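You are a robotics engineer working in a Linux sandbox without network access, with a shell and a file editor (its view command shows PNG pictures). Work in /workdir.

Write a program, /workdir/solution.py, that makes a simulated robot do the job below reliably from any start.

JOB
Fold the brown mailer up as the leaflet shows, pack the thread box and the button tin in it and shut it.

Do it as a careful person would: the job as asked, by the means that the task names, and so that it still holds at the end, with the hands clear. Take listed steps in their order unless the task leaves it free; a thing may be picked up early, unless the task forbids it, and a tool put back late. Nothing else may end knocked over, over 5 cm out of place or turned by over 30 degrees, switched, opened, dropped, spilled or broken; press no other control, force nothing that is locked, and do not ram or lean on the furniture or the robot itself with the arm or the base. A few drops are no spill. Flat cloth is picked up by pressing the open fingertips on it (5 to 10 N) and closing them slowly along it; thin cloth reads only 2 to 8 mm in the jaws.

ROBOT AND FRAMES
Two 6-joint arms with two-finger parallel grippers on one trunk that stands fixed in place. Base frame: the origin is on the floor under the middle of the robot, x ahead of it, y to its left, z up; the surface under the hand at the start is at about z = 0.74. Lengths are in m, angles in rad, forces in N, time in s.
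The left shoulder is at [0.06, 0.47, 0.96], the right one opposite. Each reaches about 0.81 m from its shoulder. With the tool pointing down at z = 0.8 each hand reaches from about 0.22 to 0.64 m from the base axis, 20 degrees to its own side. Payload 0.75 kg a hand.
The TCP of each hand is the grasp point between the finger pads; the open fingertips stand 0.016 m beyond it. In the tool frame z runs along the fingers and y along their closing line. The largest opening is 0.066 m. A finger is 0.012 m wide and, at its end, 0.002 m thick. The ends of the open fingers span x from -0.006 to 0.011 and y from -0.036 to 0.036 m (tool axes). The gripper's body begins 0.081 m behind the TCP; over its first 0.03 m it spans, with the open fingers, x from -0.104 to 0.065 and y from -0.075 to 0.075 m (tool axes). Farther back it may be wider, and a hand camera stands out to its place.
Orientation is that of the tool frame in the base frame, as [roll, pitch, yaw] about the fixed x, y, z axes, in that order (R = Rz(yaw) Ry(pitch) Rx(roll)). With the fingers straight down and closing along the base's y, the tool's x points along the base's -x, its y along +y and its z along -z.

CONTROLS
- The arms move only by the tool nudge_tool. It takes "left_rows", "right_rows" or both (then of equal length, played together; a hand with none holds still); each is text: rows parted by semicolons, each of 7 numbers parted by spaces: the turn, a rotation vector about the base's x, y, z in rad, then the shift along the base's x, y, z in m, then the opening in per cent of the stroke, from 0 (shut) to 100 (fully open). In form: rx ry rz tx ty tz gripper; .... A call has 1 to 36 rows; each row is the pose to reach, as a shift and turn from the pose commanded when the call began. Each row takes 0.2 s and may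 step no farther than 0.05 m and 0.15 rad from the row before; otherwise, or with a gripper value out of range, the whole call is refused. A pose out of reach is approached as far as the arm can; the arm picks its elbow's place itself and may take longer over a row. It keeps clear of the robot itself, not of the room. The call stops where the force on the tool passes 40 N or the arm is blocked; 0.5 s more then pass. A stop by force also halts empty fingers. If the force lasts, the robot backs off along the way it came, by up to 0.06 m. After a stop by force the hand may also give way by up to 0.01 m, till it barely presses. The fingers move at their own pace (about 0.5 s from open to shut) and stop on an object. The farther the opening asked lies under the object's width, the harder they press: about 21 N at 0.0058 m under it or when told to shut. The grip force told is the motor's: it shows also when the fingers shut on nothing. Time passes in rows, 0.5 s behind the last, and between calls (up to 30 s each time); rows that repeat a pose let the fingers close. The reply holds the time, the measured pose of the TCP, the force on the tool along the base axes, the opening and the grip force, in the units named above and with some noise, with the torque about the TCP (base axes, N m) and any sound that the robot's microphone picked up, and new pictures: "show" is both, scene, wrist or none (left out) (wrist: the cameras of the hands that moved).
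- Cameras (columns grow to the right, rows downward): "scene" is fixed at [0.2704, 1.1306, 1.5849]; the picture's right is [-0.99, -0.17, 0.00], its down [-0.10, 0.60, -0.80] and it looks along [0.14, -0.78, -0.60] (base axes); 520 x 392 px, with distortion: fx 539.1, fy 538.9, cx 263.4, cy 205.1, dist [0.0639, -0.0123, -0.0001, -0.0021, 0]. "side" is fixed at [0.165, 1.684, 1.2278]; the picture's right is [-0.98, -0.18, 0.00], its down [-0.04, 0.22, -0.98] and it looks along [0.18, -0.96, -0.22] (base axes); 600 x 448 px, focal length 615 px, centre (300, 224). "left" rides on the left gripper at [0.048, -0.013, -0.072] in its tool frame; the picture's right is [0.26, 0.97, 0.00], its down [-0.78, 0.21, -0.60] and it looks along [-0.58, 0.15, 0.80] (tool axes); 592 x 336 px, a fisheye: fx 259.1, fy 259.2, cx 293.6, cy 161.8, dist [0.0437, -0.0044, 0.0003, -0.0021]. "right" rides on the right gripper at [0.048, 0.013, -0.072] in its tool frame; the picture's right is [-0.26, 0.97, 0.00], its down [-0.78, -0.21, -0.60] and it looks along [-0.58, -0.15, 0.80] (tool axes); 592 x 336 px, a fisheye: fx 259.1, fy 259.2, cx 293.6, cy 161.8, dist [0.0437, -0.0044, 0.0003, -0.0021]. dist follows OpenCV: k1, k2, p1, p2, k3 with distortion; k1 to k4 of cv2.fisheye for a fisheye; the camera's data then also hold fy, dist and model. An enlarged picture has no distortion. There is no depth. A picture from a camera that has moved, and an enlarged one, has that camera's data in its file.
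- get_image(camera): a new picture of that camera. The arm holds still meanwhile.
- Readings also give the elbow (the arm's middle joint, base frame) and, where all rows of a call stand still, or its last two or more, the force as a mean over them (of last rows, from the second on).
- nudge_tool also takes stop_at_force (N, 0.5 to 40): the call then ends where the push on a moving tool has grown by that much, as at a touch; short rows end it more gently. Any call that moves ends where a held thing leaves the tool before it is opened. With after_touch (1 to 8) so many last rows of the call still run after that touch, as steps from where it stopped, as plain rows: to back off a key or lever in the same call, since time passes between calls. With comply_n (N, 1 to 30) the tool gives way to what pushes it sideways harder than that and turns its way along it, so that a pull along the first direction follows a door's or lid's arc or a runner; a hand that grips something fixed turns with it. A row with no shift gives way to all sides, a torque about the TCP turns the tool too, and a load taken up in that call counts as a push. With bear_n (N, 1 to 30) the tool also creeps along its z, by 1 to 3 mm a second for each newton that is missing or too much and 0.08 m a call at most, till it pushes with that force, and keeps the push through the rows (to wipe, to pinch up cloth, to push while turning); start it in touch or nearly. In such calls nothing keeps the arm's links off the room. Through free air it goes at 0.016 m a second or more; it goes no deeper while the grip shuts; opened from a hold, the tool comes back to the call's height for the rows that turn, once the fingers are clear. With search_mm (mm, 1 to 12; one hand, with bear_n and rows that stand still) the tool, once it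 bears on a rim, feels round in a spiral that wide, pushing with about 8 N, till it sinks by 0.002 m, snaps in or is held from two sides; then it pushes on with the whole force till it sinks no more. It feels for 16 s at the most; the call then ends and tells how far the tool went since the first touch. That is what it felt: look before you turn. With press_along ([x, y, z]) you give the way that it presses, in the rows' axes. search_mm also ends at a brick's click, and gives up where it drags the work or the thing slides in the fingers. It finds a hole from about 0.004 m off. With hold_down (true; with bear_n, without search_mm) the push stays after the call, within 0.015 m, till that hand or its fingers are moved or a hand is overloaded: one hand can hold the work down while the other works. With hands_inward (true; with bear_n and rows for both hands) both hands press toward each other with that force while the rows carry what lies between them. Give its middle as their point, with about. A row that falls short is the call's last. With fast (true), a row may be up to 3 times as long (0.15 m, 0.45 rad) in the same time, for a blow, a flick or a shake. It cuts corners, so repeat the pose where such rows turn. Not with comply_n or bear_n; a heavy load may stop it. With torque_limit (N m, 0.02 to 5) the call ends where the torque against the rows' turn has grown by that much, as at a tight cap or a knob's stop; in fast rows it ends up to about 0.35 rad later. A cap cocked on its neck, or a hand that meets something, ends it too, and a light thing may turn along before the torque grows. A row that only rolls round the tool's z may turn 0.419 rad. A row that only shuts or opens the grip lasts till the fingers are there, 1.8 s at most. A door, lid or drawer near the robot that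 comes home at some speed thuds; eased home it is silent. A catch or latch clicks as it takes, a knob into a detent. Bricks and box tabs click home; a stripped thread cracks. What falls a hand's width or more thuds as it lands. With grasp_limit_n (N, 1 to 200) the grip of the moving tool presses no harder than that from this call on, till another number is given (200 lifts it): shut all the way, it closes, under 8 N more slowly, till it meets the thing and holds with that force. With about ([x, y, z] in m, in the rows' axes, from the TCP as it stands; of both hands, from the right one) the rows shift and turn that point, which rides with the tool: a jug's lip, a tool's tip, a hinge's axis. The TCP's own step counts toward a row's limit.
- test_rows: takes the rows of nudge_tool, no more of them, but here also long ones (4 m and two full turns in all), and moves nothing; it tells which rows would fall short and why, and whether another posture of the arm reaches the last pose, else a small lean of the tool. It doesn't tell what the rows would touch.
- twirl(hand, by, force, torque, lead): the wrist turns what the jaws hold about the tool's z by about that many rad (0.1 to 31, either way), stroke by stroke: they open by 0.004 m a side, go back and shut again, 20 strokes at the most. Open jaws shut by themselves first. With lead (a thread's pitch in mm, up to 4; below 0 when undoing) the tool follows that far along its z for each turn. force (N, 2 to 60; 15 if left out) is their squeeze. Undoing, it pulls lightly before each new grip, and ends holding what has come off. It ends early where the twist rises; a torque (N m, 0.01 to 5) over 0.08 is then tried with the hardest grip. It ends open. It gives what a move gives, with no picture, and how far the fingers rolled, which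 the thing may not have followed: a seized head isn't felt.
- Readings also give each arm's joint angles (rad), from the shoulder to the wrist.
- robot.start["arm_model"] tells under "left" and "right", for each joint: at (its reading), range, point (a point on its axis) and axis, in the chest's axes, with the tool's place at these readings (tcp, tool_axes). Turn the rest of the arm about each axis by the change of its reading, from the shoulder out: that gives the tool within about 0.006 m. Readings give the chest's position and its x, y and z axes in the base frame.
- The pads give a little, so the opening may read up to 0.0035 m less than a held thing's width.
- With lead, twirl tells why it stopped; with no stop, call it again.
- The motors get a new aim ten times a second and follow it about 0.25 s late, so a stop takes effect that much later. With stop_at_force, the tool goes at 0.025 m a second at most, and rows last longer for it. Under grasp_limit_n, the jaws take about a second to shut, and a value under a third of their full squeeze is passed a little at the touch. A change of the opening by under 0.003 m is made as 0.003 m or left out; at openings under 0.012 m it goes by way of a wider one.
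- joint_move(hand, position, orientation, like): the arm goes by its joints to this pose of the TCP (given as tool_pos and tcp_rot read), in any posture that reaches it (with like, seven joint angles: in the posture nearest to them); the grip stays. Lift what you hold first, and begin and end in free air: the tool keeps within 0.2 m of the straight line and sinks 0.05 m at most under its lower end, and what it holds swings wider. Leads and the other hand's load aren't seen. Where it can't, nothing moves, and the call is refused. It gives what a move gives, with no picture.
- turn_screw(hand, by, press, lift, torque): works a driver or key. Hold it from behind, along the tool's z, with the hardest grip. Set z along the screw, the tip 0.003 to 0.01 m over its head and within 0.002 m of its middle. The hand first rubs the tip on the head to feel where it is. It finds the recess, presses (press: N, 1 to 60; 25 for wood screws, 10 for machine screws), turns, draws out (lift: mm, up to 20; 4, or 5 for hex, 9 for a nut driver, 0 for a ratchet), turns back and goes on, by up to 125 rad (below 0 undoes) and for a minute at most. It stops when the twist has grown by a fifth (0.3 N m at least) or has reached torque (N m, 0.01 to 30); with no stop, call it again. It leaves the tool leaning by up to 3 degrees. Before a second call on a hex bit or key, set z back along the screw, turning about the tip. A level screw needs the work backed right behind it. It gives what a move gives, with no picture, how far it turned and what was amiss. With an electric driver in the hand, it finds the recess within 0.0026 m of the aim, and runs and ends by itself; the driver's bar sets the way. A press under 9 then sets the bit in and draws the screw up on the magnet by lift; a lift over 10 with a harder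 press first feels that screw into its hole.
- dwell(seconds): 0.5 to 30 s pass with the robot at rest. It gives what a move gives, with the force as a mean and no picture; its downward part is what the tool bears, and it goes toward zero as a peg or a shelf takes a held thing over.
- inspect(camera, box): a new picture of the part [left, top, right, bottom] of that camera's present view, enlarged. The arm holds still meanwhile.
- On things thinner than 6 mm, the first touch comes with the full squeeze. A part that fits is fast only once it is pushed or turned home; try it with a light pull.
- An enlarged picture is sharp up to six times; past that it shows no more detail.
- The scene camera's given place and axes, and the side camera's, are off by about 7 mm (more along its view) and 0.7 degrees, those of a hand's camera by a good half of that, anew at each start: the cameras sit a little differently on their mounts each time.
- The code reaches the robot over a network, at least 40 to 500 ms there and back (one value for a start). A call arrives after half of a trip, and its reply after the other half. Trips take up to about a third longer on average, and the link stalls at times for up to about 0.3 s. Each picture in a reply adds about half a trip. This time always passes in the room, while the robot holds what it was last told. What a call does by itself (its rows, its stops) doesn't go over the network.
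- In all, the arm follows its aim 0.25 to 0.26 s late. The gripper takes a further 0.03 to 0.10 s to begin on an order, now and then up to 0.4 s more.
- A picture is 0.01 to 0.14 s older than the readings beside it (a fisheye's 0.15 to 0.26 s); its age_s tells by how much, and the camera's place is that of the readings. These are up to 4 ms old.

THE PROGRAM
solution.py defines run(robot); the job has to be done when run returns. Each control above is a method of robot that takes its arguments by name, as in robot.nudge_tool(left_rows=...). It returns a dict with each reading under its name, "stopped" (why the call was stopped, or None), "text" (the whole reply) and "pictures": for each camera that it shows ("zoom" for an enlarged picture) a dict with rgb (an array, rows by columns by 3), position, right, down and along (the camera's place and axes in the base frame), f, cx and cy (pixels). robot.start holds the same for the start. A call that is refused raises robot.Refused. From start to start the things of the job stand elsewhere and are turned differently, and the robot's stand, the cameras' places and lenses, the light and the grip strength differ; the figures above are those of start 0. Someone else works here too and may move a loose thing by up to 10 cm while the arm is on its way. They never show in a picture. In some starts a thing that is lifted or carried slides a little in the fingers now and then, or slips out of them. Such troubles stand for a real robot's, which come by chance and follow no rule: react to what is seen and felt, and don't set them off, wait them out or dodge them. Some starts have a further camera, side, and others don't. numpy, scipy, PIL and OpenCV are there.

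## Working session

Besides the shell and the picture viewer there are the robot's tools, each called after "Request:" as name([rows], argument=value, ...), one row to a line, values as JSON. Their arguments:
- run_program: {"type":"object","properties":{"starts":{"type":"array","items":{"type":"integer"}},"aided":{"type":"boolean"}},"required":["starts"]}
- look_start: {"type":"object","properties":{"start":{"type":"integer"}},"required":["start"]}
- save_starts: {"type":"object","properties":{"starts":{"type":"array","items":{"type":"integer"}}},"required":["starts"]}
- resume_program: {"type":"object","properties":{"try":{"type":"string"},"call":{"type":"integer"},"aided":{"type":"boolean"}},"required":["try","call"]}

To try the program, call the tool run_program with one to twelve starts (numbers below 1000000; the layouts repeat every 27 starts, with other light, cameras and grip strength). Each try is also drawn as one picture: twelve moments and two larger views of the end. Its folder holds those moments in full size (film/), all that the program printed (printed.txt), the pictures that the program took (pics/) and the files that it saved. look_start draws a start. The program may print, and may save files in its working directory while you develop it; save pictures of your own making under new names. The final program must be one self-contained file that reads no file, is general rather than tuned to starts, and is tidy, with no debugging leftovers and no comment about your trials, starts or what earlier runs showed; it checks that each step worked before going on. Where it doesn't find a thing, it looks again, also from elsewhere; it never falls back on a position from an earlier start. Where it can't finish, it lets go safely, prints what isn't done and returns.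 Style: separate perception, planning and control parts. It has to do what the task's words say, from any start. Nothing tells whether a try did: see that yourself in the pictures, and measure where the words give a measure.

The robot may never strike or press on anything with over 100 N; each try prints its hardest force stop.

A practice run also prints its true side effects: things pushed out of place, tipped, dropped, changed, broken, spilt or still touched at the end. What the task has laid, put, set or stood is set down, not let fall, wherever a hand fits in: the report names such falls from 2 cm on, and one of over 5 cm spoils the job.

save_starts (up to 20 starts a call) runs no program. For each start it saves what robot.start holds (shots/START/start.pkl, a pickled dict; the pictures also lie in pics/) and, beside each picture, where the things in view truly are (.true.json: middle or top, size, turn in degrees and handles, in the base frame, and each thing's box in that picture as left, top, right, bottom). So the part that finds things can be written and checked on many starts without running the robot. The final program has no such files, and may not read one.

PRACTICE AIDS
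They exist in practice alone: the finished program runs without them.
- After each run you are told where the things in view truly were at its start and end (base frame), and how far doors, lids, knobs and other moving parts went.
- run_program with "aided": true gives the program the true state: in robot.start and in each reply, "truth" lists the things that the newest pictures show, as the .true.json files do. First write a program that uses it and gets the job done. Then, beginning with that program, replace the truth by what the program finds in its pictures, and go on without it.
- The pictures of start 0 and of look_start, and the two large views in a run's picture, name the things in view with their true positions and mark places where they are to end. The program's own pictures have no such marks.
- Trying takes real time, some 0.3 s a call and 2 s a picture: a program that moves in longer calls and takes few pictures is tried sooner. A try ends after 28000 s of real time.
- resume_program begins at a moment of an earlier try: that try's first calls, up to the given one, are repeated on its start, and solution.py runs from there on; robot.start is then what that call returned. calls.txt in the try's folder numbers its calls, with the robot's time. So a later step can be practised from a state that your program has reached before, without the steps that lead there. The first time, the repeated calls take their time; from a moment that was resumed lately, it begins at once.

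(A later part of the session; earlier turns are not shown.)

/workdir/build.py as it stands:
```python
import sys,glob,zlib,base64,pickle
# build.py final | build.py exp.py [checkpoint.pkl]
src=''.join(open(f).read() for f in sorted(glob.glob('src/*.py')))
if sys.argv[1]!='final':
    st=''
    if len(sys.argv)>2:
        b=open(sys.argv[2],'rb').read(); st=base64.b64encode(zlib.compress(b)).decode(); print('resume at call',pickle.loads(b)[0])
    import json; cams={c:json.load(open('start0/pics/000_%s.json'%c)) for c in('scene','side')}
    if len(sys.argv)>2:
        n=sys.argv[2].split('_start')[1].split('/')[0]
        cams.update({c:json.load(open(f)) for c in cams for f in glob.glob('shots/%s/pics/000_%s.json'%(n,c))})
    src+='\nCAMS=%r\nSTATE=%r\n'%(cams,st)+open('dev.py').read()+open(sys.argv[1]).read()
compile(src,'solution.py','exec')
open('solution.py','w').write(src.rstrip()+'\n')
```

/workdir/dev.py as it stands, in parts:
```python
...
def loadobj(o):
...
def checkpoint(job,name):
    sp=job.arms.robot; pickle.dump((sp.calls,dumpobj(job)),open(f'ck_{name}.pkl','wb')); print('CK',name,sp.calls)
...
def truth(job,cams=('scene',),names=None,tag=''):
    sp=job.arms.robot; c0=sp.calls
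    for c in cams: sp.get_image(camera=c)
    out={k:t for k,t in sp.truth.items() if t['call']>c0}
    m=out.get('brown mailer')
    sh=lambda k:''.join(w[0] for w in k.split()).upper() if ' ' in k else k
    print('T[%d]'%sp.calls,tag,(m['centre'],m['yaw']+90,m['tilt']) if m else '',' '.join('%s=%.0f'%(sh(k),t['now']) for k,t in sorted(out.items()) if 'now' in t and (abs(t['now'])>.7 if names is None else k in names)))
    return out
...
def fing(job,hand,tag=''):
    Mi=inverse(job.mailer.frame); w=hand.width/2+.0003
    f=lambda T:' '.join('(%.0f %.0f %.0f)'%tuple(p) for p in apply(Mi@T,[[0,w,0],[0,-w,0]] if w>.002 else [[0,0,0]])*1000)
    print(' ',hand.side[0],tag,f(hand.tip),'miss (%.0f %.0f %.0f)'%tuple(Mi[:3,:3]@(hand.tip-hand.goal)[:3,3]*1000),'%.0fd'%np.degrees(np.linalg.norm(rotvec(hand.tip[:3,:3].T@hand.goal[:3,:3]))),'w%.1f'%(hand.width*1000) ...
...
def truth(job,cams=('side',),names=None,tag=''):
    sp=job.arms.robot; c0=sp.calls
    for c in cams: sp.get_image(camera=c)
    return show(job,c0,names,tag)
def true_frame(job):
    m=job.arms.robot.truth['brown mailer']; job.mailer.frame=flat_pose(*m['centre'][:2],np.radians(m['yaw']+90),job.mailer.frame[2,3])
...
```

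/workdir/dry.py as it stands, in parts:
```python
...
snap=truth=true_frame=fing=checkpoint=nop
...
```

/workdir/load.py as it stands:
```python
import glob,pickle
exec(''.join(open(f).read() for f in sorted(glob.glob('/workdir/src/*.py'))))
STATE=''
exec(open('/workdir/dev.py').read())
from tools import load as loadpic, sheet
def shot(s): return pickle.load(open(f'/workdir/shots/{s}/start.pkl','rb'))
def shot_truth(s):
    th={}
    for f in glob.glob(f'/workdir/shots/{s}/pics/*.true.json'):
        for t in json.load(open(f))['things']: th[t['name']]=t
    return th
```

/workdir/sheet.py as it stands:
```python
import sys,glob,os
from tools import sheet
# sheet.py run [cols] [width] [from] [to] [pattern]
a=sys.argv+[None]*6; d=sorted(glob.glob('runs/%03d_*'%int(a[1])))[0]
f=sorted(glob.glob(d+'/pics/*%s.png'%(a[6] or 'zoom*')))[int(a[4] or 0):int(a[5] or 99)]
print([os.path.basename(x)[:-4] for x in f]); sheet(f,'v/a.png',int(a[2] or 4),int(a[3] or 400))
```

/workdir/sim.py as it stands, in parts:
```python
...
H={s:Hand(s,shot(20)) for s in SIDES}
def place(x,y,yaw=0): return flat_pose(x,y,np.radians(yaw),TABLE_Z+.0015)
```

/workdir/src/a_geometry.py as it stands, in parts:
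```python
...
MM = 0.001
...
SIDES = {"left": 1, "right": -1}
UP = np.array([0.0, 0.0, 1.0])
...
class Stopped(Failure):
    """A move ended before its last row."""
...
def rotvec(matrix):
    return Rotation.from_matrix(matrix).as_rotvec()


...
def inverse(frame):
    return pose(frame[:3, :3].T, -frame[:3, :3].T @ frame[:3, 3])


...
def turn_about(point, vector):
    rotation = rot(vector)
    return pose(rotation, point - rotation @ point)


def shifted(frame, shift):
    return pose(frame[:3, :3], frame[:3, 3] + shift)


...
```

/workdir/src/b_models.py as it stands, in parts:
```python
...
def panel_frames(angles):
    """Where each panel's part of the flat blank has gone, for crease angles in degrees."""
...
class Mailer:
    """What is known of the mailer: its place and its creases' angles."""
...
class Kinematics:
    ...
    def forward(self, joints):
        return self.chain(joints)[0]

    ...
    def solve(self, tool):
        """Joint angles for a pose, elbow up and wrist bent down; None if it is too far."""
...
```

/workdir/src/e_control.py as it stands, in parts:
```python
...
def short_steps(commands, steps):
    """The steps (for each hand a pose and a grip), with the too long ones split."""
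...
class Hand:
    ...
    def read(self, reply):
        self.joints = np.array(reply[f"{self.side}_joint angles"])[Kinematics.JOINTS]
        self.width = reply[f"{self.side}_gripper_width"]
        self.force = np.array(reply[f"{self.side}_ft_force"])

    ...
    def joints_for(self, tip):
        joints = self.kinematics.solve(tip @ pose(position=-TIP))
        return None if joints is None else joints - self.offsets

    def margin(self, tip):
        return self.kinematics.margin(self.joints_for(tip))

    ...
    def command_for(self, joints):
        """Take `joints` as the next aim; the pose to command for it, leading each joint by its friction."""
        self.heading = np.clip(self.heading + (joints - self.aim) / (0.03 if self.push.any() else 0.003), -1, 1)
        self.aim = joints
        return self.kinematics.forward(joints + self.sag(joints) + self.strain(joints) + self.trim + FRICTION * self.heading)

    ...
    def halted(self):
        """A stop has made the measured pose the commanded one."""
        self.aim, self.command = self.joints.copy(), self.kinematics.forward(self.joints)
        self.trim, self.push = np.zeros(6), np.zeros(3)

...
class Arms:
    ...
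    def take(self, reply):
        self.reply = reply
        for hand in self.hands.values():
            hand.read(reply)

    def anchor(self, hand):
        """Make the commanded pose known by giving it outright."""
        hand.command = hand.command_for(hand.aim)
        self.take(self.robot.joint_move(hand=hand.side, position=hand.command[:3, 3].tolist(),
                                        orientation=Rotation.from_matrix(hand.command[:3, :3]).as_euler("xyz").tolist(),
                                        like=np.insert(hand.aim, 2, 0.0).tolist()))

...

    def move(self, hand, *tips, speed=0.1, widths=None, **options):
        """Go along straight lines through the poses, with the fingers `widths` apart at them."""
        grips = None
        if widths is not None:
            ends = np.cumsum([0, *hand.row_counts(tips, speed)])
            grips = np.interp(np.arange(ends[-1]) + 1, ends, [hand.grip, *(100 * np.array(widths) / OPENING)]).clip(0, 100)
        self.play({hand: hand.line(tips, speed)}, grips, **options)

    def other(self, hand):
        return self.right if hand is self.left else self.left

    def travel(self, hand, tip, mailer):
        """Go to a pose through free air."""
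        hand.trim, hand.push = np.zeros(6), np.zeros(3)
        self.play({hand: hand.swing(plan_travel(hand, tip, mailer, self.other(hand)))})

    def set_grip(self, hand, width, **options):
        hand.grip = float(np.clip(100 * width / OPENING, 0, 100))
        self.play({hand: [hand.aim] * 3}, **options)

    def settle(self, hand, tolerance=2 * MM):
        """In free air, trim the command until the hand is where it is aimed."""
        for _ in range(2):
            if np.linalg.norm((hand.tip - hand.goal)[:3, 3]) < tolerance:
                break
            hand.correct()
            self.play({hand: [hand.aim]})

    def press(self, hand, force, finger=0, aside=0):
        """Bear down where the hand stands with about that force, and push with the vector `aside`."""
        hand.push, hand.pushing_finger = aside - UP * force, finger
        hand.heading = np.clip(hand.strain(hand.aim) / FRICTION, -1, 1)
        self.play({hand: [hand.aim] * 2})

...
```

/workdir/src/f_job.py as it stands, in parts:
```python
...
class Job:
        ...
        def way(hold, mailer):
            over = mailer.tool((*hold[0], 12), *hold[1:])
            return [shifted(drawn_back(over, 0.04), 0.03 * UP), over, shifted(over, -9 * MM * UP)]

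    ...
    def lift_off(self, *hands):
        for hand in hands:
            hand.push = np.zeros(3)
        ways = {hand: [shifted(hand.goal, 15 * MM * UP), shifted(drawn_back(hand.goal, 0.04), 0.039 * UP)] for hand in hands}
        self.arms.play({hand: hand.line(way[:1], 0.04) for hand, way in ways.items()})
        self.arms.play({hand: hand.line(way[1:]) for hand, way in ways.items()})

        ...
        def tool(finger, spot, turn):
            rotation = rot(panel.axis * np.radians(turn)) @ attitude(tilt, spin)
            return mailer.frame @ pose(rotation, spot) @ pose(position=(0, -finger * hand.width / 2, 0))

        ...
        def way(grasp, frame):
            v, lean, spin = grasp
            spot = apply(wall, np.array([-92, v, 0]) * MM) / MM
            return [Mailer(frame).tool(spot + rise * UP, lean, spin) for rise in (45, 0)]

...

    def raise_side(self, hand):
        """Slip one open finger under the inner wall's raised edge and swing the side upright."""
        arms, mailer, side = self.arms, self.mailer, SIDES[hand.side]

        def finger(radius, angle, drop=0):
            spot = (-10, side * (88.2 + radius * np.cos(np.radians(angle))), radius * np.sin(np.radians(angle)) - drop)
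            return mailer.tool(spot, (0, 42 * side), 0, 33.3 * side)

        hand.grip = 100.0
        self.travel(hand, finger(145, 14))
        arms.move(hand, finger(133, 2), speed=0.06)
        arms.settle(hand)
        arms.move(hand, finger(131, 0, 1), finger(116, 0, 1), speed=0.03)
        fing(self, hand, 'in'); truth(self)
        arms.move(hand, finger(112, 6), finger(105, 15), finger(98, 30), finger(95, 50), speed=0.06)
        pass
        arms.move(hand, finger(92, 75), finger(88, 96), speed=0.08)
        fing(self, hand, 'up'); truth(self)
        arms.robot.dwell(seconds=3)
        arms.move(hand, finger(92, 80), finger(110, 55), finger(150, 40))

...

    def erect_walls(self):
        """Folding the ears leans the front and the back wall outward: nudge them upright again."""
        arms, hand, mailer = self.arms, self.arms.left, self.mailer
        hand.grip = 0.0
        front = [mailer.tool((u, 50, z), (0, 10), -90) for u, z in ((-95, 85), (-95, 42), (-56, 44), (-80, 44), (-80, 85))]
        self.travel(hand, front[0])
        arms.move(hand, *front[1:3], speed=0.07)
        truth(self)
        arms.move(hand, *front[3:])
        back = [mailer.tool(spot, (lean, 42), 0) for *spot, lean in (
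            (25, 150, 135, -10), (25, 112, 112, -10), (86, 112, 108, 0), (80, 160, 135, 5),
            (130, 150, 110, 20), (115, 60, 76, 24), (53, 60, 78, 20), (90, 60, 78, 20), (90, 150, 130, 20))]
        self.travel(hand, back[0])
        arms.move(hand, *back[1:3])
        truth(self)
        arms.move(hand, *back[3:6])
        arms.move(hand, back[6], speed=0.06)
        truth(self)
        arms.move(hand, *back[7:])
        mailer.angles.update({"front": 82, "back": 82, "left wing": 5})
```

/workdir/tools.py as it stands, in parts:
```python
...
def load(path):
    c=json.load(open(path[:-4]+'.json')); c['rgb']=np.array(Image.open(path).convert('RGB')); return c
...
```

```bash
cd /workdir
python3 - <<'E'
import re
p='src/e_control.py'; s=open(p).read()
a=s.index('    def anchor(self, hand):'); b=s.index('    def move(self, hand, *tips')
s=s[:a]+'''    def anchor(self, hand, command=None):
        """Make the commanded pose known by giving it outright."""
        hand.command = hand.command_for(hand.aim) if command is None else command
        like = np.insert(hand.kinematics.solve(hand.command), 2, 0.0)
        self.take(self.robot.joint_move(hand=hand.side, position=hand.command[:3, 3].tolist(), like=like.tolist(),
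                                        orientation=Rotation.from_matrix(hand.command[:3, :3]).as_euler("xyz").tolist()))

    def play(self, paths, grips=None, **options):
        """Run rows of joint angles; `paths` maps hands to their rows, `grips` gives a grip for each row."""
        steps = []
        for k in range(max(len(path) for path in paths.values())):
            for hand in paths if grips is not None else ():
                hand.grip = grips[k]
            steps.append({hand: (hand.command_for(path[min(k, len(path) - 1)]), hand.grip) for hand, path in paths.items()})
        while steps:
            steps = short_steps({hand: hand.command for hand in steps[0]}, steps)
            rows = {f"{hand.side}_rows": hand.rows([step[hand] for step in steps[:36]]) for hand in steps[0]}
            self.take(self.robot.nudge_tool(**rows, **options))
            stopped, done = self.reply["stopped"] or "", 36
            if "left the tool" in stopped:
                done = int(stopped.split("row ")[1].split()[0])
                steps = self.take_up(steps, done)
            elif stopped or "out of reach" in self.reply["text"]:
                for hand in self.hands.values():
                    hand.halted()
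                raise Stopped(stopped or "a hand could not follow its way")
            else:
                steps = steps[done:]

    def take_up(self, steps, done):
        """Card that slides between the fingers stops a call and resets both hands' commands: restore
        them, and give the steps that remain."""
        idle = {hand: (hand.command, hand.grip) for hand in self.hands.values() if hand not in steps[0]}
        for hand in idle:
            hand.command = hand.kinematics.forward(hand.joints)
        for hand, (command, _) in steps[done - 1].items():
            self.anchor(hand, command)
        return [{**step, **idle} for step in steps[done:] or steps[-1:]]

'''+s[b:]
open(p,'w').write(s)

p='src/f_job.py'; s=open(p).read()
a=s.index('    def raise_side(self, hand):'); b=s.index('    def erect_walls(self):')
s=s[:a]+'''    def pinch_front(self, hand, lean=45):
        """Take the front wall by its faces, set it upright and bear down on it."""
        arms, mailer, side = self.arms, self.mailer, SIDES[hand.side]

        def grasp(angle, rise=0):
            wall = Mailer(mailer.frame @ panel_frames({"front": angle})["front"] @ inverse(panel_frames({"front": 90})["front"]))
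            return wall.tool((-51.5, 28 * side, 42 + rise), (0, lean * side), -90 * side)

        hand.grip = 50.0
        self.travel(hand, grasp(84, 40))
        arms.settle(hand)
        arms.move(hand, grasp(84), speed=0.06)
        arms.set_grip(hand, 0, grasp_limit_n=15)
        arms.move(hand, grasp(90), speed=0.03)
        arms.press(hand, 10)
        mailer.angles["front"] = 90

    def raise_side(self, hand, roll):
        """Slip one open finger under a side, which the other hand lifts off the table for it, and swing it upright."""
        arms, mailer, side = self.arms, self.mailer, SIDES[hand.side]
        holder = arms.other(hand)

        def finger(radius, angle):
            spot = (-12, side * (88.2 + radius * np.cos(np.radians(angle))), radius * np.sin(np.radians(angle)))
            return mailer.tool(spot, (0, 42 * side), 0, 33.3 * side)

        hand.grip = 100.0
        self.travel(hand, finger(150, 12))
        held, holder.push = holder.goal, np.zeros(3)
        lifted = turn_about(held[:3, 3], mailer.frame[:3, 0] * side * np.radians(roll)) @ held
        arms.move(holder, shifted(lifted, 12 * MM * UP), speed=0.03)
        fing(self, holder, 'lift'); snap(self, ('scene',), .25)
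        arms.move(hand, finger(138, 2), finger(113, 3), speed=0.05)
        arms.move(holder, held, speed=0.03)
        arms.press(holder, 10)
        fing(self, hand, 'in'); truth(self)
        arms.move(hand, finger(105, 15), finger(98, 30), finger(95, 50), finger(92, 75), finger(88, 96), speed=0.08)
        fing(self, hand, 'up'); truth(self)
        arms.robot.dwell(seconds=3)
        arms.move(hand, finger(92, 80), finger(110, 55), finger(150, 40))
        mailer.angles.update({f"{hand.side} outer": 48, f"{hand.side} top": 3, f"{hand.side} inner": 5})

    def hold_floor(self, hand):
        """Straddle the hand's own side of the mailer and bear on the floor with the inner finger."""
        arms, side = self.arms, SIDES[hand.side]
        high, over, down = (self.mailer.tool((-15, 52 * side, z), (0, -3.5 * side), -180 * side, 33.3 * side) for z in (80, 12, 2))
        hand.grip = 100.0
        self.travel(hand, high)
        arms.move(hand, over)
        arms.settle(hand)
        arms.move(hand, down, speed=0.02)
        arms.press(hand, 13, side)

    def roll_side(self, hand):
        """Push a raised side over its ears, straddle it and squeeze its two walls together."""
        arms, mailer, side = self.arms, self.mailer, SIDES[hand.side]

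        def finger(v, z, lean, width):
            return mailer.tool((-14, side * v, z), (-8, lean * side), -180 * side, side * width / 2)

        def follow(*way, **options):
            arms.move(hand, *(finger(*stop) for stop in way), widths=[stop[3] * MM for stop in way], **options)
            fing(self, hand, way[-1][:2]); snap(self, ('side',), .11)

        hand.grip = 56 / 0.66
        self.travel(hand, finger(195, 78, 25, 56))
        follow((130, 85, 25, 56), (90, 92, 25, 56), (66, 97, 25, 56), (54, 94, 25, 56), speed=0.07)
        follow((44, 78, 25, 55), (44, 61, 25, 52), speed=0.04)
        follow((46, 45, 20, 47), (55.5, 31, 12, 36), speed=0.03)
        follow((66.6, 24, 5, 24), speed=0.03)
        follow((79.7, 21, 0, 10), speed=0.03)
        arms.set_grip(hand, 0, grasp_limit_n=20)
        fing(self, hand, 'sq'); snap(self, ('side',), .11)
        mailer.angles.update({f"{hand.side} {panel}": 90 for panel in ("outer", "top", "inner")})

'''+s[b:]
open(p,'w').write(s)
E
cat > exp.py <<'E'
def experiment(job):
    A=job.arms; L,R=A.left,A.right; M=job.mailer
    job.lift_off(R); truth(job); true_frame(job)
    job.pinch_front(R); fing(job,R,'pinch'); snap(job); true_frame(job)
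    checkpoint(job,'pinch')
    job.raise_side(L,3.5); truth(job); true_frame(job)
    checkpoint(job,'lup')
    job.roll_side(L); snap(job)
    checkpoint(job,'lside')
E
python3 dry.py exp.py runs/048_start20/ck_erect.pkl 2>&1 | tail -30
```

```text
pinch_front 1015 right margin 0.15 gap 223 
pinch_front 1016 right margin 0.15 gap 223 
raise_side 1035 right margin 0.15 gap 178 
raise_side 1036 right margin 0.15 gap 178 
roll_side 1069 left margin 0.39 gap 70 rail/LI:-1
FAILURE the left hand cannot reach [0.4 0.3 0.8] [('experiment', 8), ('roll_side', 1070), ('follow', 1063), ('move', 784), ('line', 711)]
```

```bash
cd /workdir && python3 - <<'E'
from sim import *
np.set_printoptions(precision=2,suppress=True)
L,R=H['left'],H['right']; print(L.kinematics.limits.T, L.kinematics.crook)
for x,y in((.355,.215),(.355,.18),(.38,.215),(.355,.095)):
  M=Mailer(place(x,y)); print(x,y)
  for lu in(-8,0,8):
    print(lu,[L.joints_for(M.tool((-14,v,z),(lu,le),-180,w/2))[3:] for v,z,le,w in((195,78,25,56),(90,92,25,56),(44,61,25,52),(80,21,0,10))])
  for le in(35,45,55): print('R',le,R.joints_for(M.tool((-51.5,-28,42),(0,-le),90)))
E
```

```text
[[-3.05 -1.82  0.03 -3.05 -1.83 -3.05]
 [ 3.05  1.22  3.11  3.05  2.2   3.05]] 0.19592887695795558
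0.355 0.215
-8 [array([0.76, 0.69, 2.3 ]), array([0.82, 0.56, 2.65]), array([1.  , 0.42, 2.6 ]), array([-0.18,  0.45, -2.38])]
0 [array([0.6 , 0.82, 2.48]), array([0.68, 0.72, 2.78]), array([0.8 , 0.59, 2.8 ]), array([-0.  ,  0.61, -2.59])]
8 [array([0.5 , 0.96, 2.61]), array([0.6 , 0.88, 2.87]), array([0.7 , 0.76, 2.9 ]), array([ 0.09,  0.78, -2.71])]
R 35 [ 1.14  1.13  0.69  0.34  0.79 -0.6 ]
R 45 [ 1.12  1.03  0.96  0.68  0.51 -0.94]
R 55 [ 1.1   1.01  1.13  1.32  0.39 -1.58]
0.355 0.18
-8 [array([0.81, 0.63, 2.37]), array([0.82, 0.51, 2.77]), array([0.98, 0.38, 2.73]), array([-0.19,  0.5 , -2.29])]
0 [array([0.65, 0.77, 2.56]), array([0.7 , 0.68, 2.88]), array([0.8 , 0.56, 2.9 ]), array([-0.  ,  0.65, -2.51])]
8 [array([0.54, 0.92, 2.68]), array([0.63, 0.85, 2.95]), array([0.71, 0.74, 2.99]), array([ 0.11,  0.81, -2.63])]
R 35 [ 1.12  0.97  1.01  0.43  0.65 -0.73]
R 45 [ 1.09  0.92  1.2   0.87  0.44 -1.17]
R 55 [ 1.07  0.91  1.33  1.57  0.4  -1.87]
0.38 0.215
-8 [array([0.74, 0.71, 2.34]), array([0.78, 0.59, 2.67]), array([0.93, 0.46, 2.65]), array([-0.16,  0.48, -2.45])]
0 [array([0.59, 0.84, 2.52]), array([0.66, 0.75, 2.8 ]), array([0.75, 0.63, 2.83]), array([-0.  ,  0.65, -2.63])]
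8 [array([0.49, 0.99, 2.64]), array([0.58, 0.92, 2.89]), array([0.66, 0.8 , 2.92]), array([ 0.09,  0.83, -2.73])]
R 35 [ 1.11  1.22  0.51  0.34  0.89 -0.61]
R 45 [ 1.08  1.08  0.86  0.65  0.58 -0.93]
R 55 [ 1.06  1.05  1.04  1.22  0.44 -1.49]
0.355 0.095
-8 [array([0.89, 0.5 , 2.61]), array([0.72, 0.43, 3.11]), array([ 0.78,  0.33, -3.13]), array([-0.18,  0.63, -2.14])]
0 [array([0.73, 0.67, 2.77]), array([ 0.68,  0.61, -3.14]), array([ 0.73,  0.53, -3.09]), array([-0.  ,  0.76, -2.34])]
8 [array([0.64, 0.83, 2.87]), array([ 0.66,  0.79, -3.11]), array([ 0.7 ,  0.71, -3.07]), array([ 0.12,  0.91, -2.47])]
R 35 [ 1.04  0.72  1.5   0.69  0.47 -1.09]
R 45 [ 1.01  0.71  1.63  1.34  0.4  -1.74]
R 55 [ 0.98  0.74  1.72  1.91  0.51 -2.33]
```

```bash
cd /workdir && python3 - <<'E'
from sim import *
np.set_printoptions(precision=2,suppress=True,linewidth=200)
L,R=H['left'],H['right']
W=[(175,70,-5,66,20),(130,85,0,66,15),(90,92,5,66,5),(54,94,5,66,0),(44,61,5,60,0),(55,31,5,36,0),(80,21,0,10,0)]
for h,s,(x,y) in((L,1,(.355,.215)),(L,1,(.355,.23)),(R,-1,(.355,.095)),(R,-1,(.355,.085))):
  M=Mailer(place(x,y)); print(x,y)
  for lu in(-8,0):
    J=np.array([h.joints_for(M.tool((-14,s*v,z),(lu,s*le),s*(-180+sp),s*w/2)) for v,z,le,w,sp in W])
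    print(lu,J[:,5],J[:,4],min(h.kinematics.margin(q) for q in J))
E
```

```text
0.355 0.215
-8 [-2.33 -2.44 -2.65 -2.6  -2.56 -2.55 -2.38] [0.58 0.61 0.6  0.63 0.52 0.41 0.45] 0.33466762949136913
0 [-2.45 -2.55 -2.75 -2.72 -2.71 -2.72 -2.59] [0.75 0.78 0.77 0.79 0.69 0.59 0.61] 0.3090235368940495
0.355 0.23
-8 [-2.39 -2.5  -2.71 -2.66 -2.61 -2.61 -2.43] [0.57 0.61 0.6  0.62 0.51 0.4  0.43] 0.32128266500907776
0 [-2.5  -2.6  -2.79 -2.77 -2.75 -2.77 -2.63] [0.74 0.78 0.77 0.79 0.68 0.58 0.6 ] 0.2597012732489481
0.355 0.095
-8 [-1.67 -1.77 -1.96 -2.03 -2.01 -2.01 -1.98] [0.99 1.   0.98 1.08 1.04 0.98 1.07] 0.3408685248661374
0 [-1.81 -1.9  -2.08 -2.13 -2.12 -2.12 -2.1 ] [1.1  1.11 1.1  1.2  1.16 1.11 1.19] 0.28864753159866474
0.355 0.085
-8 [-1.68 -1.78 -1.97 -2.04 -2.02 -2.01 -1.99] [0.97 0.98 0.96 1.05 1.01 0.95 1.04] 0.3724563596341599
0 [-1.82 -1.91 -2.1  -2.14 -2.13 -2.14 -2.11] [1.08 1.09 1.08 1.17 1.13 1.07 1.16] 0.3230634332293447
```

```bash
cd /workdir && python3 - <<'E'
p='src/f_job.py'; s=open(p).read()
a=s.index('        def finger(v, z, lean, width):'); b=s.index('        arms.set_grip(hand, 0, grasp_limit_n=20)')
s=s[:a]+'''        def finger(v, z, width, spin=0):
            return mailer.tool((-14, side * v, z), (-8, 4 * side), (spin - 180) * side, side * width / 2)

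        def follow(*way, **options):
            arms.move(hand, *(finger(*stop) for stop in way), widths=[stop[2] * MM for stop in way], **options)
            fing(self, hand, way[-1][:2]); snap(self, ('side',), .11)

        hand.grip = 100.0
        self.travel(hand, finger(200, 72, 66, 15))
        follow((130, 85, 66, 10), (90, 92, 66), (66, 97, 66), (54, 94, 66), speed=0.07)
        follow((44, 78, 64), (42, 61, 56), speed=0.04)
        follow((45, 45, 47), (54, 31, 37), speed=0.03)
        follow((66, 24, 24), speed=0.03)
        follow((79.7, 21, 10), speed=0.03)
'''+s[b:]
open(p,'w').write(s)
E
python3 dry.py exp.py runs/048_start20/ck_erect.pkl 2>&1 | tail -30; python3 build.py exp.py runs/048_start20/ck_erect.pkl
```

```text
pinch_front 1015 right margin 0.15 gap 223 
pinch_front 1016 right margin 0.15 gap 223 
raise_side 1035 right margin 0.15 gap 178 
raise_side 1036 right margin 0.15 gap 178 
FAILURE the left hand cannot reach [0.4 0.5 0.8] [('experiment', 8), ('roll_side', 1067), ('travel', 830), ('travel', 792), ('plan_travel', 586)]
resume at call 269
```

```bash
cd /workdir && python3 - <<'E'
from sim import *
np.set_printoptions(precision=2,suppress=True,linewidth=200)
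calls,o=pickle.load(open('runs/048_start20/ck_erect.pkl','rb')); job=loadobj(o); L=job.arms.left; M=job.mailer
print(M.frame[:3,3],np.degrees(rotvec(M.frame[:3,:3])))
for sp in(-30,-15,0,15,30): print(sp,L.joints_for(M.tool((-14,200,72),(-8,4),sp-180,33)))
E
```

```text
[0.36 0.22 0.74] [ 0.  0. -4.]
-30 [0.01 0.11 2.31 0.11 0.6  2.42]
-15 [-0.    0.09  2.34  0.12  0.59  2.66]
0 [-0.01  0.07  2.37  0.12  0.58  2.92]
15 [-0.    0.05  2.4   0.12  0.56 -3.1 ]
30 [ 0.01  0.04  2.43  0.12  0.55 -2.83]
```

```bash
cd /workdir && sed -i 's/(-8, 4 \* side), (spin - 180)/(-8, 0), (spin - 180)/; s/finger(200, 72, 66, 15))/finger(200, 72, 66, 20))/; s/follow((130, 85, 66, 10), (90, 92, 66), /follow((130, 85, 66, 12), (90, 92, 66, 5), /' src/f_job.py && python3 dry.py exp.py runs/048_start20/ck_erect.pkl 2>&1 | tail -30; python3 build.py exp.py runs/048_start20/ck_erect.pkl
```

```text
pinch_front 1015 right margin 0.15 gap 223 
pinch_front 1016 right margin 0.15 gap 223 
raise_side 1035 right margin 0.15 gap 178 
raise_side 1036 right margin 0.15 gap 178 
done 41 s
resume at call 269
```

Request:
resume_program(try="048_start20", call=269, aided=true)

```text
start 20: the program ran to its end; ended at 570 s after 39 calls; force stops 0; side effects: parcel front is still touched; parcel left side is still touched; parcel left inner is still touched; picture: runs/050_start20/film.png
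truly, at the start (base frame, m): brown mailer middle [0.335, 0.095, 0.741], turned -80.0 degrees; thread box middle [0.421, -0.202, 0.753], turned 24.0 degrees; brown mailer inside top [0.339, 0.095, 0.743], turned -80.0 degrees; button tin middle [0.461, -0.277, 0.752], turned 38.0 degrees; brown mailer back wall middle [0.415, 0.109, 0.741], turned to -0.0 degrees (shut 90.0, open 0.0); brown mailer front wall middle [0.256, 0.08, 0.741], turned to -0.0 degrees (shut 90.0, open 0.0); brown mailer left outer wall middle [0.314, 0.211, 0.741], turned to -0.0 degrees (shut 90.0, open 0.0); brown mailer right outer wall middle [0.356, -0.022, 0.741], turned to -0.0 degrees (shut 90.0, open 0.0); brown mailer left back ear middle [0.394, 0.214, 0.741], turned to 0.0 degrees (shut 90.0, open 0.0); brown mailer left front ear middle [0.238, 0.186, 0.741], turned to -0.0 degrees (shut 90.0, open 0.0); brown mailer right back ear middle [0.432, 0.003, 0.741], turned to 0.0 degrees (shut 90.0, open 0.0); brown mailer right front ear middle [0.276, -0.025, 0.741], turned to -0.0 degrees (shut 90.0, open 0.0); brown mailer left wall top middle [0.308, 0.243, 0.741], turned to -0.0 degrees (shut 90.0, open 0.0); brown mailer right wall top middle [0.362, -0.054, 0.741], turned to -0.0 degrees (shut 90.0, open 0.0); brown mailer lid middle [0.493, 0.123, 0.741], turned to -0.0 degrees (shut 90.0, open 0.0); brown mailer left inner wall middle [0.303, 0.275, 0.741], turned to -0.0 degrees (shut 90.0, open 0.0)
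truly, at the end (base frame, m): brown mailer middle [0.361, 0.211, 0.741], turned -94.0 degrees; thread box middle [0.421, -0.202, 0.753], turned 24.0 degrees; brown mailer inside top [0.365, 0.211, 0.743], turned -94.0 degrees; button tin middle [0.461, -0.277, 0.752], turned 38.0 degrees; brown mailer left front ear middle [0.337, 0.298, 0.771], turned to 89.5 degrees (shut 90.0, open 0.0); brown mailer left inner wall middle [0.367, 0.293, 0.774], turned to 110.5 degrees (shut 90.0, open 0.0); brown mailer left outer wall middle [0.367, 0.299, 0.771], turned to 90.0 degrees (shut 90.0, open 0.0); brown mailer left wall top middle [0.367, 0.296, 0.802], turned to 69.6 degrees (shut 90.0, open 0.0); brown mailer front wall middle [0.308, 0.215, 0.771], turned to 87.4 degrees (shut 90.0, open 0.0); brown mailer right front ear middle [0.325, 0.133, 0.771], turned to 99.5 degrees (shut 90.0, open 0.0); brown mailer left back ear middle [0.401, 0.294, 0.773], turned to 89.6 degrees (shut 90.0, open 0.0); brown mailer right back ear middle [0.389, 0.128, 0.773], turned to 99.3 degrees (shut 90.0, open 0.0); brown mailer right outer wall middle [0.352, 0.094, 0.742], turned to 0.8 degrees (shut 90.0, open 0.0); brown mailer left lid wing middle [0.431, 0.304, 0.85], turned to 15.4 degrees (shut 90.0, open 0.0); brown mailer back wall middle [0.417, 0.207, 0.771], turned to 80.6 degrees (shut 90.0, open 0.0); brown mailer right wall top middle [0.35, 0.061, 0.742], turned to 0.2 degrees (shut 90.0, open 0.0)
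truly, parts that move: brown mailer back wall turns from 90 (shut) to 0 (open) degrees: -0 at the start, -0 to 83 on the way, 80.6 at the end; brown mailer front wall turns from 90 (shut) to 0 (open) degrees: -0 at the start, -0 to 90.7 on the way, 87.4 at the end; brown mailer left outer wall turns from 90 (shut) to 0 (open) degrees: -0 at the start, -0 to 90.6 on the way, 90 at the end; brown mailer right outer wall turns from 90 (shut) to 0 (open) degrees: -0 at the start, -0 to 2.2 on the way, 0.8 at the end; brown mailer left back ear turns from 90 (shut) to 0 (open) degrees: 0 at the start, 0 to 95.3 on the way, 89.6 at the end; brown mailer left front ear turns from 90 (shut) to 0 (open) degrees: -0 at the start, -0 to 96 on the way, 89.5 at the end; brown mailer right back ear turns from 90 (shut) to 0 (open) degrees: 0 at the start, 0 to 99.3 on the way, 99.3 at the end; brown mailer right front ear turns from 90 (shut) to 0 (open) degrees: -0 at the start, -0 to 99.5 on the way, 99.5 at the end
T[272]  (361 221 741 y-4 t0) FW=82 LBE=95 LLW=15 RBE=99 RFE=100 RIW=4
  r pinch (-52 -31 41) miss (0 -3 -1) 2d w2.5 F(5 11 13) T[281]  (361 216 742 y-3 t0) BW=80 FW=88 LBE=95 LFE=96 LLW=15 RBE=99 RFE=100 RIW=4
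CK pinch 281
  r lift (-51 -26 45) miss (2 -4 -9) 1d w2.5 F(7 16 -7) T[284]  (362 216 747 y-3 t3) BW=80 FW=88 LBE=95 LFE=96 RBE=99 RFE=100 ROW=2
  l in (-13 203 5) (-12 154 49) miss (-0 2 -1) 1d w65.5 F(5 3 -6) T[288]  (361 214 742 y-3 t0) BW=80 FW=87 LBE=95 LFE=96 LIW=3 LLW=15 LOW=3 LWT=3 RBE=99 RFE=100
  l up (-12 82 87) (-11 32 130) miss (1 3 -1) 1d w65.5 F(-6 2 2) T[290]  (361 214 742 y-3 t0) BW=80 FW=87 LBE=95 LFE=96 LIW=5 LLW=15 LOW=90 LWT=6 RBE=99 RFE=100
T[293]  (361 214 742 y-3 t0) BW=80 FW=87 LFE=96 LLW=15 LOW=49 RBE=99 RFE=100
CK lup 293
  l (54, 94) (-14 57 93) (-14 123 94) miss (0 3 -0) 1d w65.4 F(-6 5 1) T[296]  (361 211 742 y-4 t0) BW=80 FW=88 LBE=95 LFE=96 LIW=20 LLW=15 LOW=91 LWT=24 RBE=99 RFE=100
  l (42, 61) (-12 42 62) (-12 98 62) miss (2 0 1) 0d w55.9 F(-2 3 4) T[298]  (361 211 741 y-4 t0) BW=80 FW=88 LBE=95 LFE=96 LIW=28 LLW=15 LOW=91 LWT=64 RBE=99 RFE=100
  l (54, 31) (-16 52 31) (-16 91 31) miss (-2 -1 0) 0d w38.5 F(2 -3 5) T[300]  (361 211 741 y-4 t0) BW=80 FW=88 LBE=89 LFE=94 LIW=66 LLW=15 LOW=88 LWT=76 RBE=99 RFE=100
  l (66, 24) (-17 62 23) (-17 88 23) miss (-3 -3 -1) 1d w25.2 F(2 -4 4) T[302]  (361 211 742 y-4 t0) BW=80 FW=88 LBE=89 LFE=91 LIW=87 LLW=15 LOW=89 LWT=74 RBE=99 RFE=100
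  l (79.7, 21) (-17 71 21) (-17 86 21) miss (-3 -6 -0) 2d w14.3 F(1 -6 7) T[304]  (361 211 741 y-4 t0) BW=80 FW=87 LBE=90 LFE=89 LIW=101 LLW=15 LOW=89 LWT=72 RBE=99 RFE=100
  l sq (-17 75 21) (-17 84 21) miss (-3 -5 -0) 2d w8.4 F(-3 -2 6) T[306]  (361 211 741 y-4 t0) BW=80 FW=87 LBE=90 LFE=90 LIW=110 LLW=15 LOW=90 LWT=70 RBE=99 RFE=100
T[308]  (361 211 741 y-4 t0) BW=80 FW=87 LBE=90 LFE=90 LIW=110 LLW=15 LOW=90 LWT=70 RBE=99 RFE=100
CK lside 308
CK end 308
```

```bash
cd /workdir && python3 sheet.py 50 3 600 1; python3 - <<'E'
import pickle
log=pickle.load(open('runs/050_start20/log.pkl','rb'))
for e in log:
    if e['call'] in(305,): print(e['r']['text'][:1500]); print([k for k in e['r']])
E
```

```text
['338_zoom', '339_zoom', '342_zoom', '355_zoom', '357_zoom', '359_zoom', '362_zoom', '364_zoom', '366_zoom', '367_zoom', '368_zoom']
t: 568.4
left_tool_pos: [0.3436, 0.2956, 0.7786]
left_tcp_rot: [-3.117, -0.149, -0.131]
left_ft_force: [-3.5, -1.5, 6.4]
left_mean force: [-0.52, -3.6, 7.65]
left_torque: [-0.14, -0.36, -0.13]
left_gripper_width: 0.0084
left_grip_force: 19.4
left_joint angles: [0.606, 0.304, 0.0, 2.267, -0.204, 0.457, -2.489]
left_elbow: [0.1801, 0.3871, 1.228]
right_tool_pos: [0.305, 0.1825, 0.7925]
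right_tcp_rot: [-3.079, 0.765, -1.55]
right_ft_force: [2.3, 6.0, 14.4]
right_mean force: [2.51, 5.19, 13.62]
right_torque: [-0.04, 0.08, -0.04]
right_gripper_width: 0.0024
right_grip_force: 14.5
right_joint angles: [1.141, 1.056, 0.0, 0.925, 0.541, 0.49, -0.817]
right_elbow: [0.1809, -0.2059, 1.0559]
left joints allow a turn about the tool's z of: [0.524, -5.585]
chest position: [-0.0003, -0.0001, 0.9599]
chest axes: [[1.0, 0.0, 0.0002], [0.0, 1.0, 0.0001], [-0.0002, -0.0001, 1.0]]
['stopped', 'text', 't', 'left_tool_pos', 'left_tcp_rot', 'left_ft_force', 'left_mean force', 'left_torque', 'left_gripper_width', 'left_grip_force', 'left_joint angles', 'left_elbow', 'right_tool_pos', 'right_tcp_rot', 'right_ft_force', 'right_mean force', 'right_torque', 'right_gripper_width', 'right_grip_force', 'right_joint angles', 'right_elbow', "left joints allow a turn about the tool's z of", 'chest position', 'chest axes', 'truth']
```

View /workdir/v/a.png

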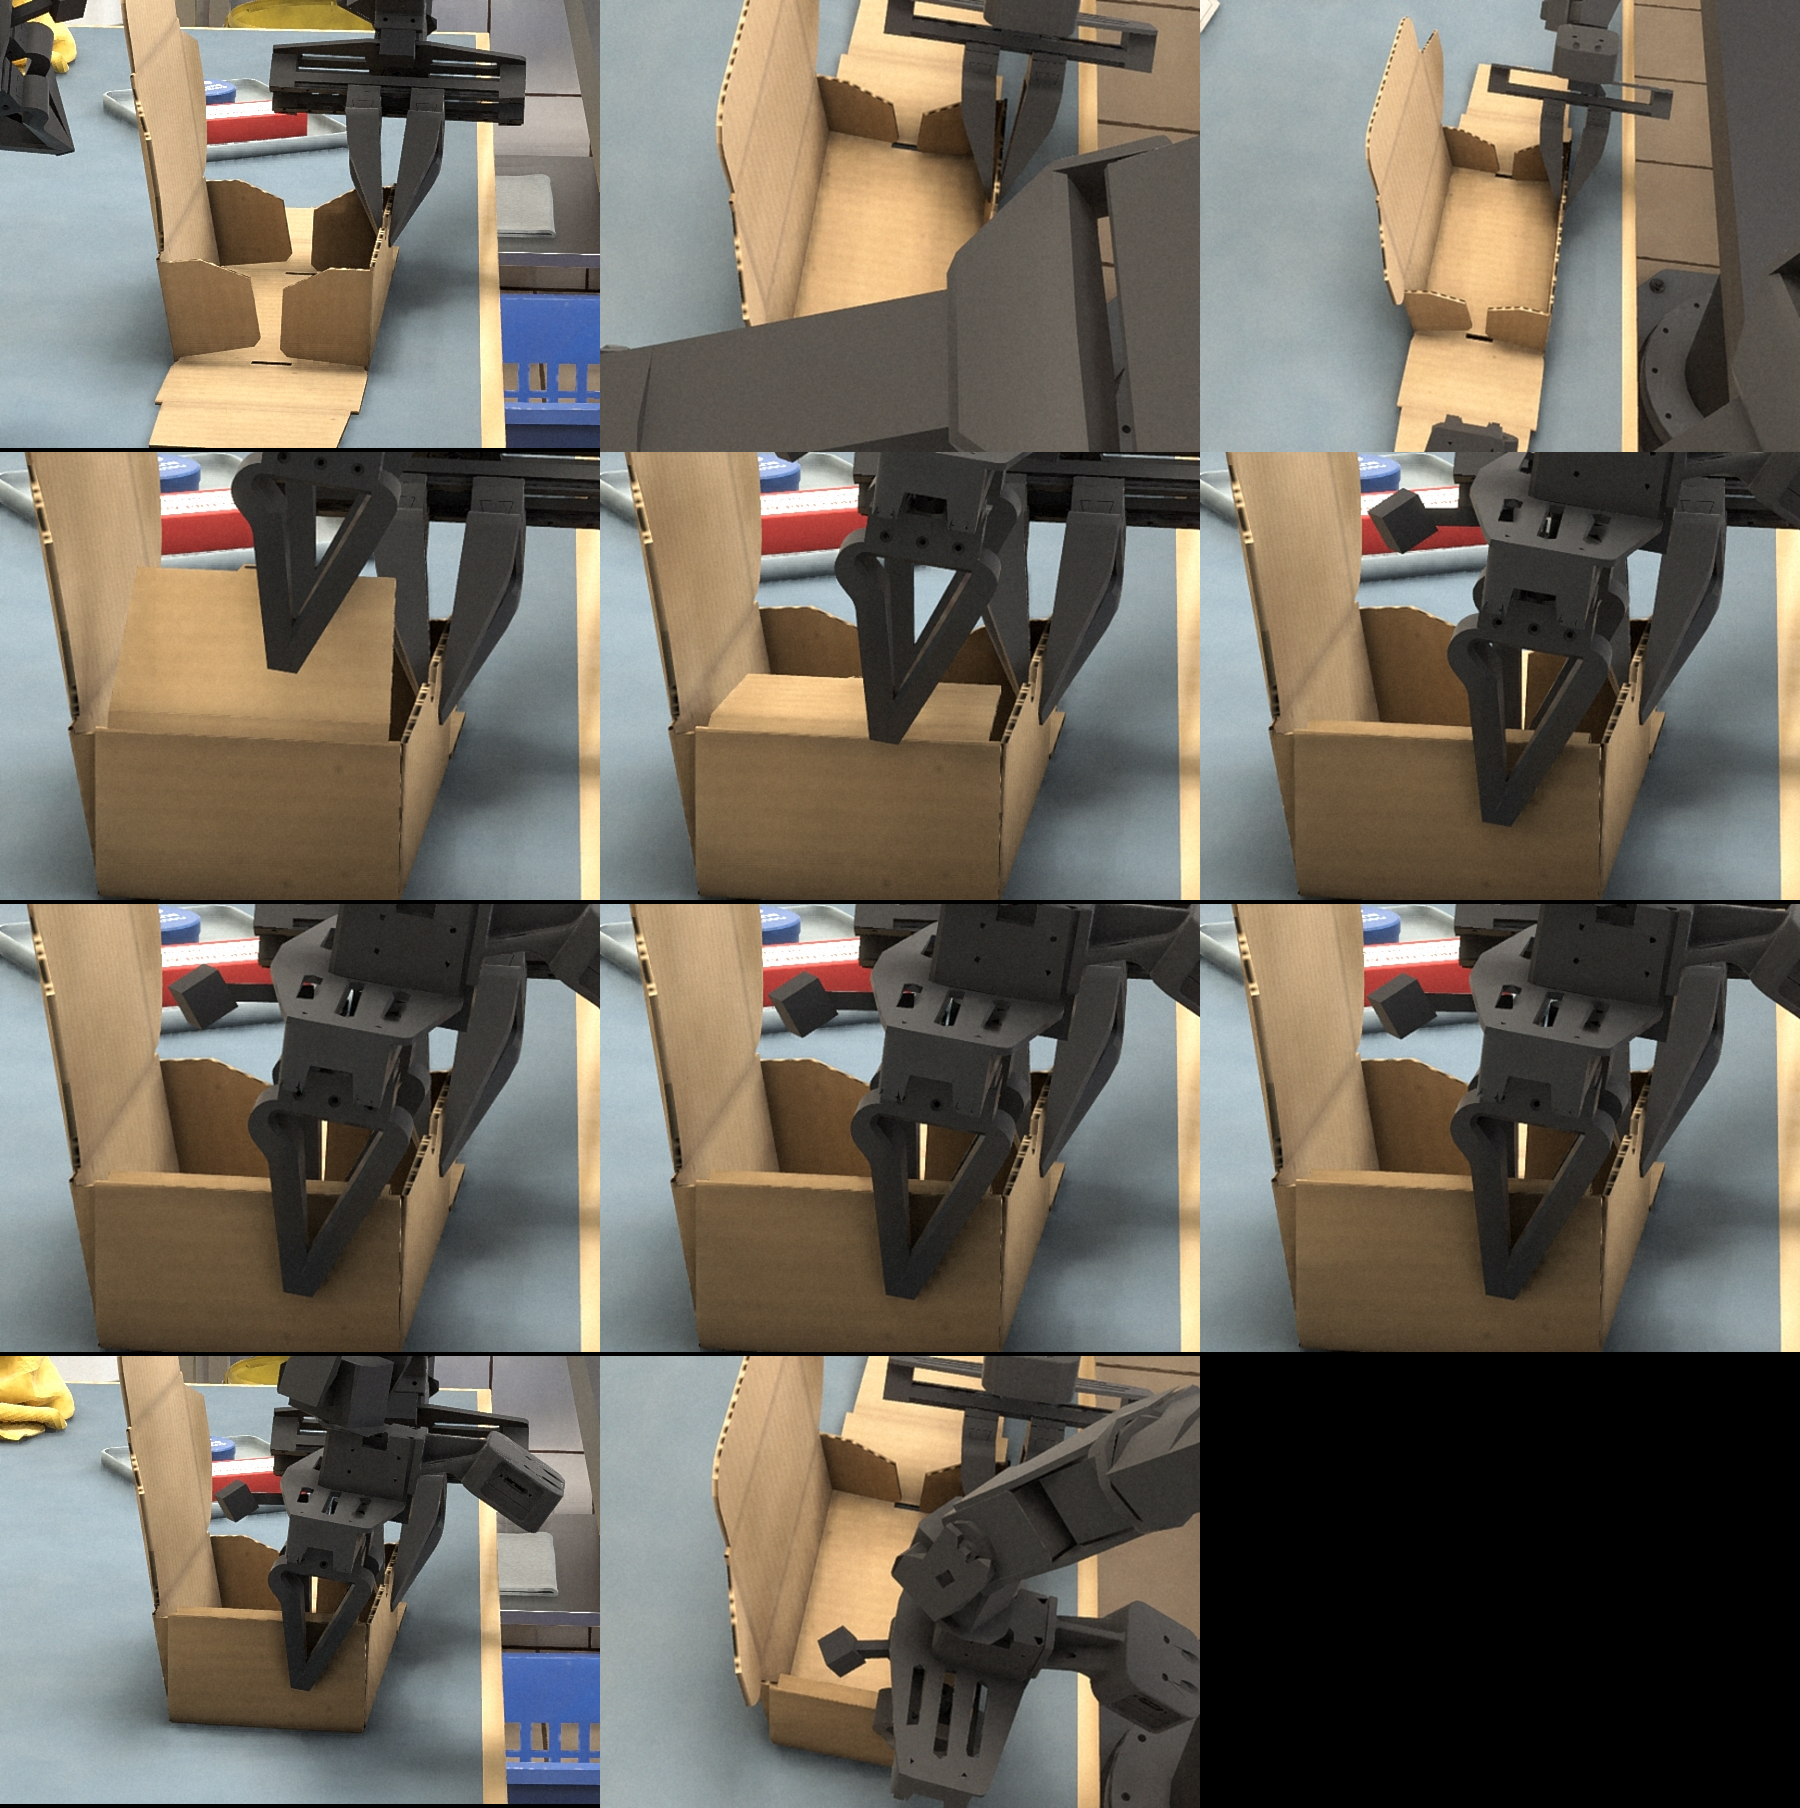

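```bash
cd /workdir
cat > exp.py <<'E'
def experiment(job):
    A=job.arms; L,R=A.left,A.right; M=job.mailer
    L.grip=0.0
    back=[M.tool(spot,(lean,42),0) for *spot,lean in ((130,150,110,20),(115,60,76,24),(48,60,82,20),(90,60,78,20),(110,150,130,20))]
    job.travel(L,back[0]); A.move(L,back[1]); A.move(L,back[2],speed=.06); truth(job); A.robot.dwell(seconds=3); A.move(L,back[3],speed=.03); A.move(L,back[4]); truth(job)
    checkpoint(job,'er')
    job.roll_side(L)
    checkpoint(job,'sq')
    for k in range(2):
        A.set_grip(L,.013); truth(job)
        A.set_grip(L,0,grasp_limit_n=200); fing(job,L,'sq'); truth(job)
    A.set_grip(L,.03); snap(job,('side',),.11)
E
python3 dry.py exp.py runs/050_start20/ck_lup.pkl 2>&1 | tail -30; python3 build.py exp.py runs/050_start20/ck_lup.pkl
```

```text
experiment 5 left margin 0.44 gap 122 rail/tuck:-1 rail/LW:2
experiment 5 left margin 0.52 gap 125 rail/tuck:-1 rail/LW:3
done 35 s
resume at call 293
```

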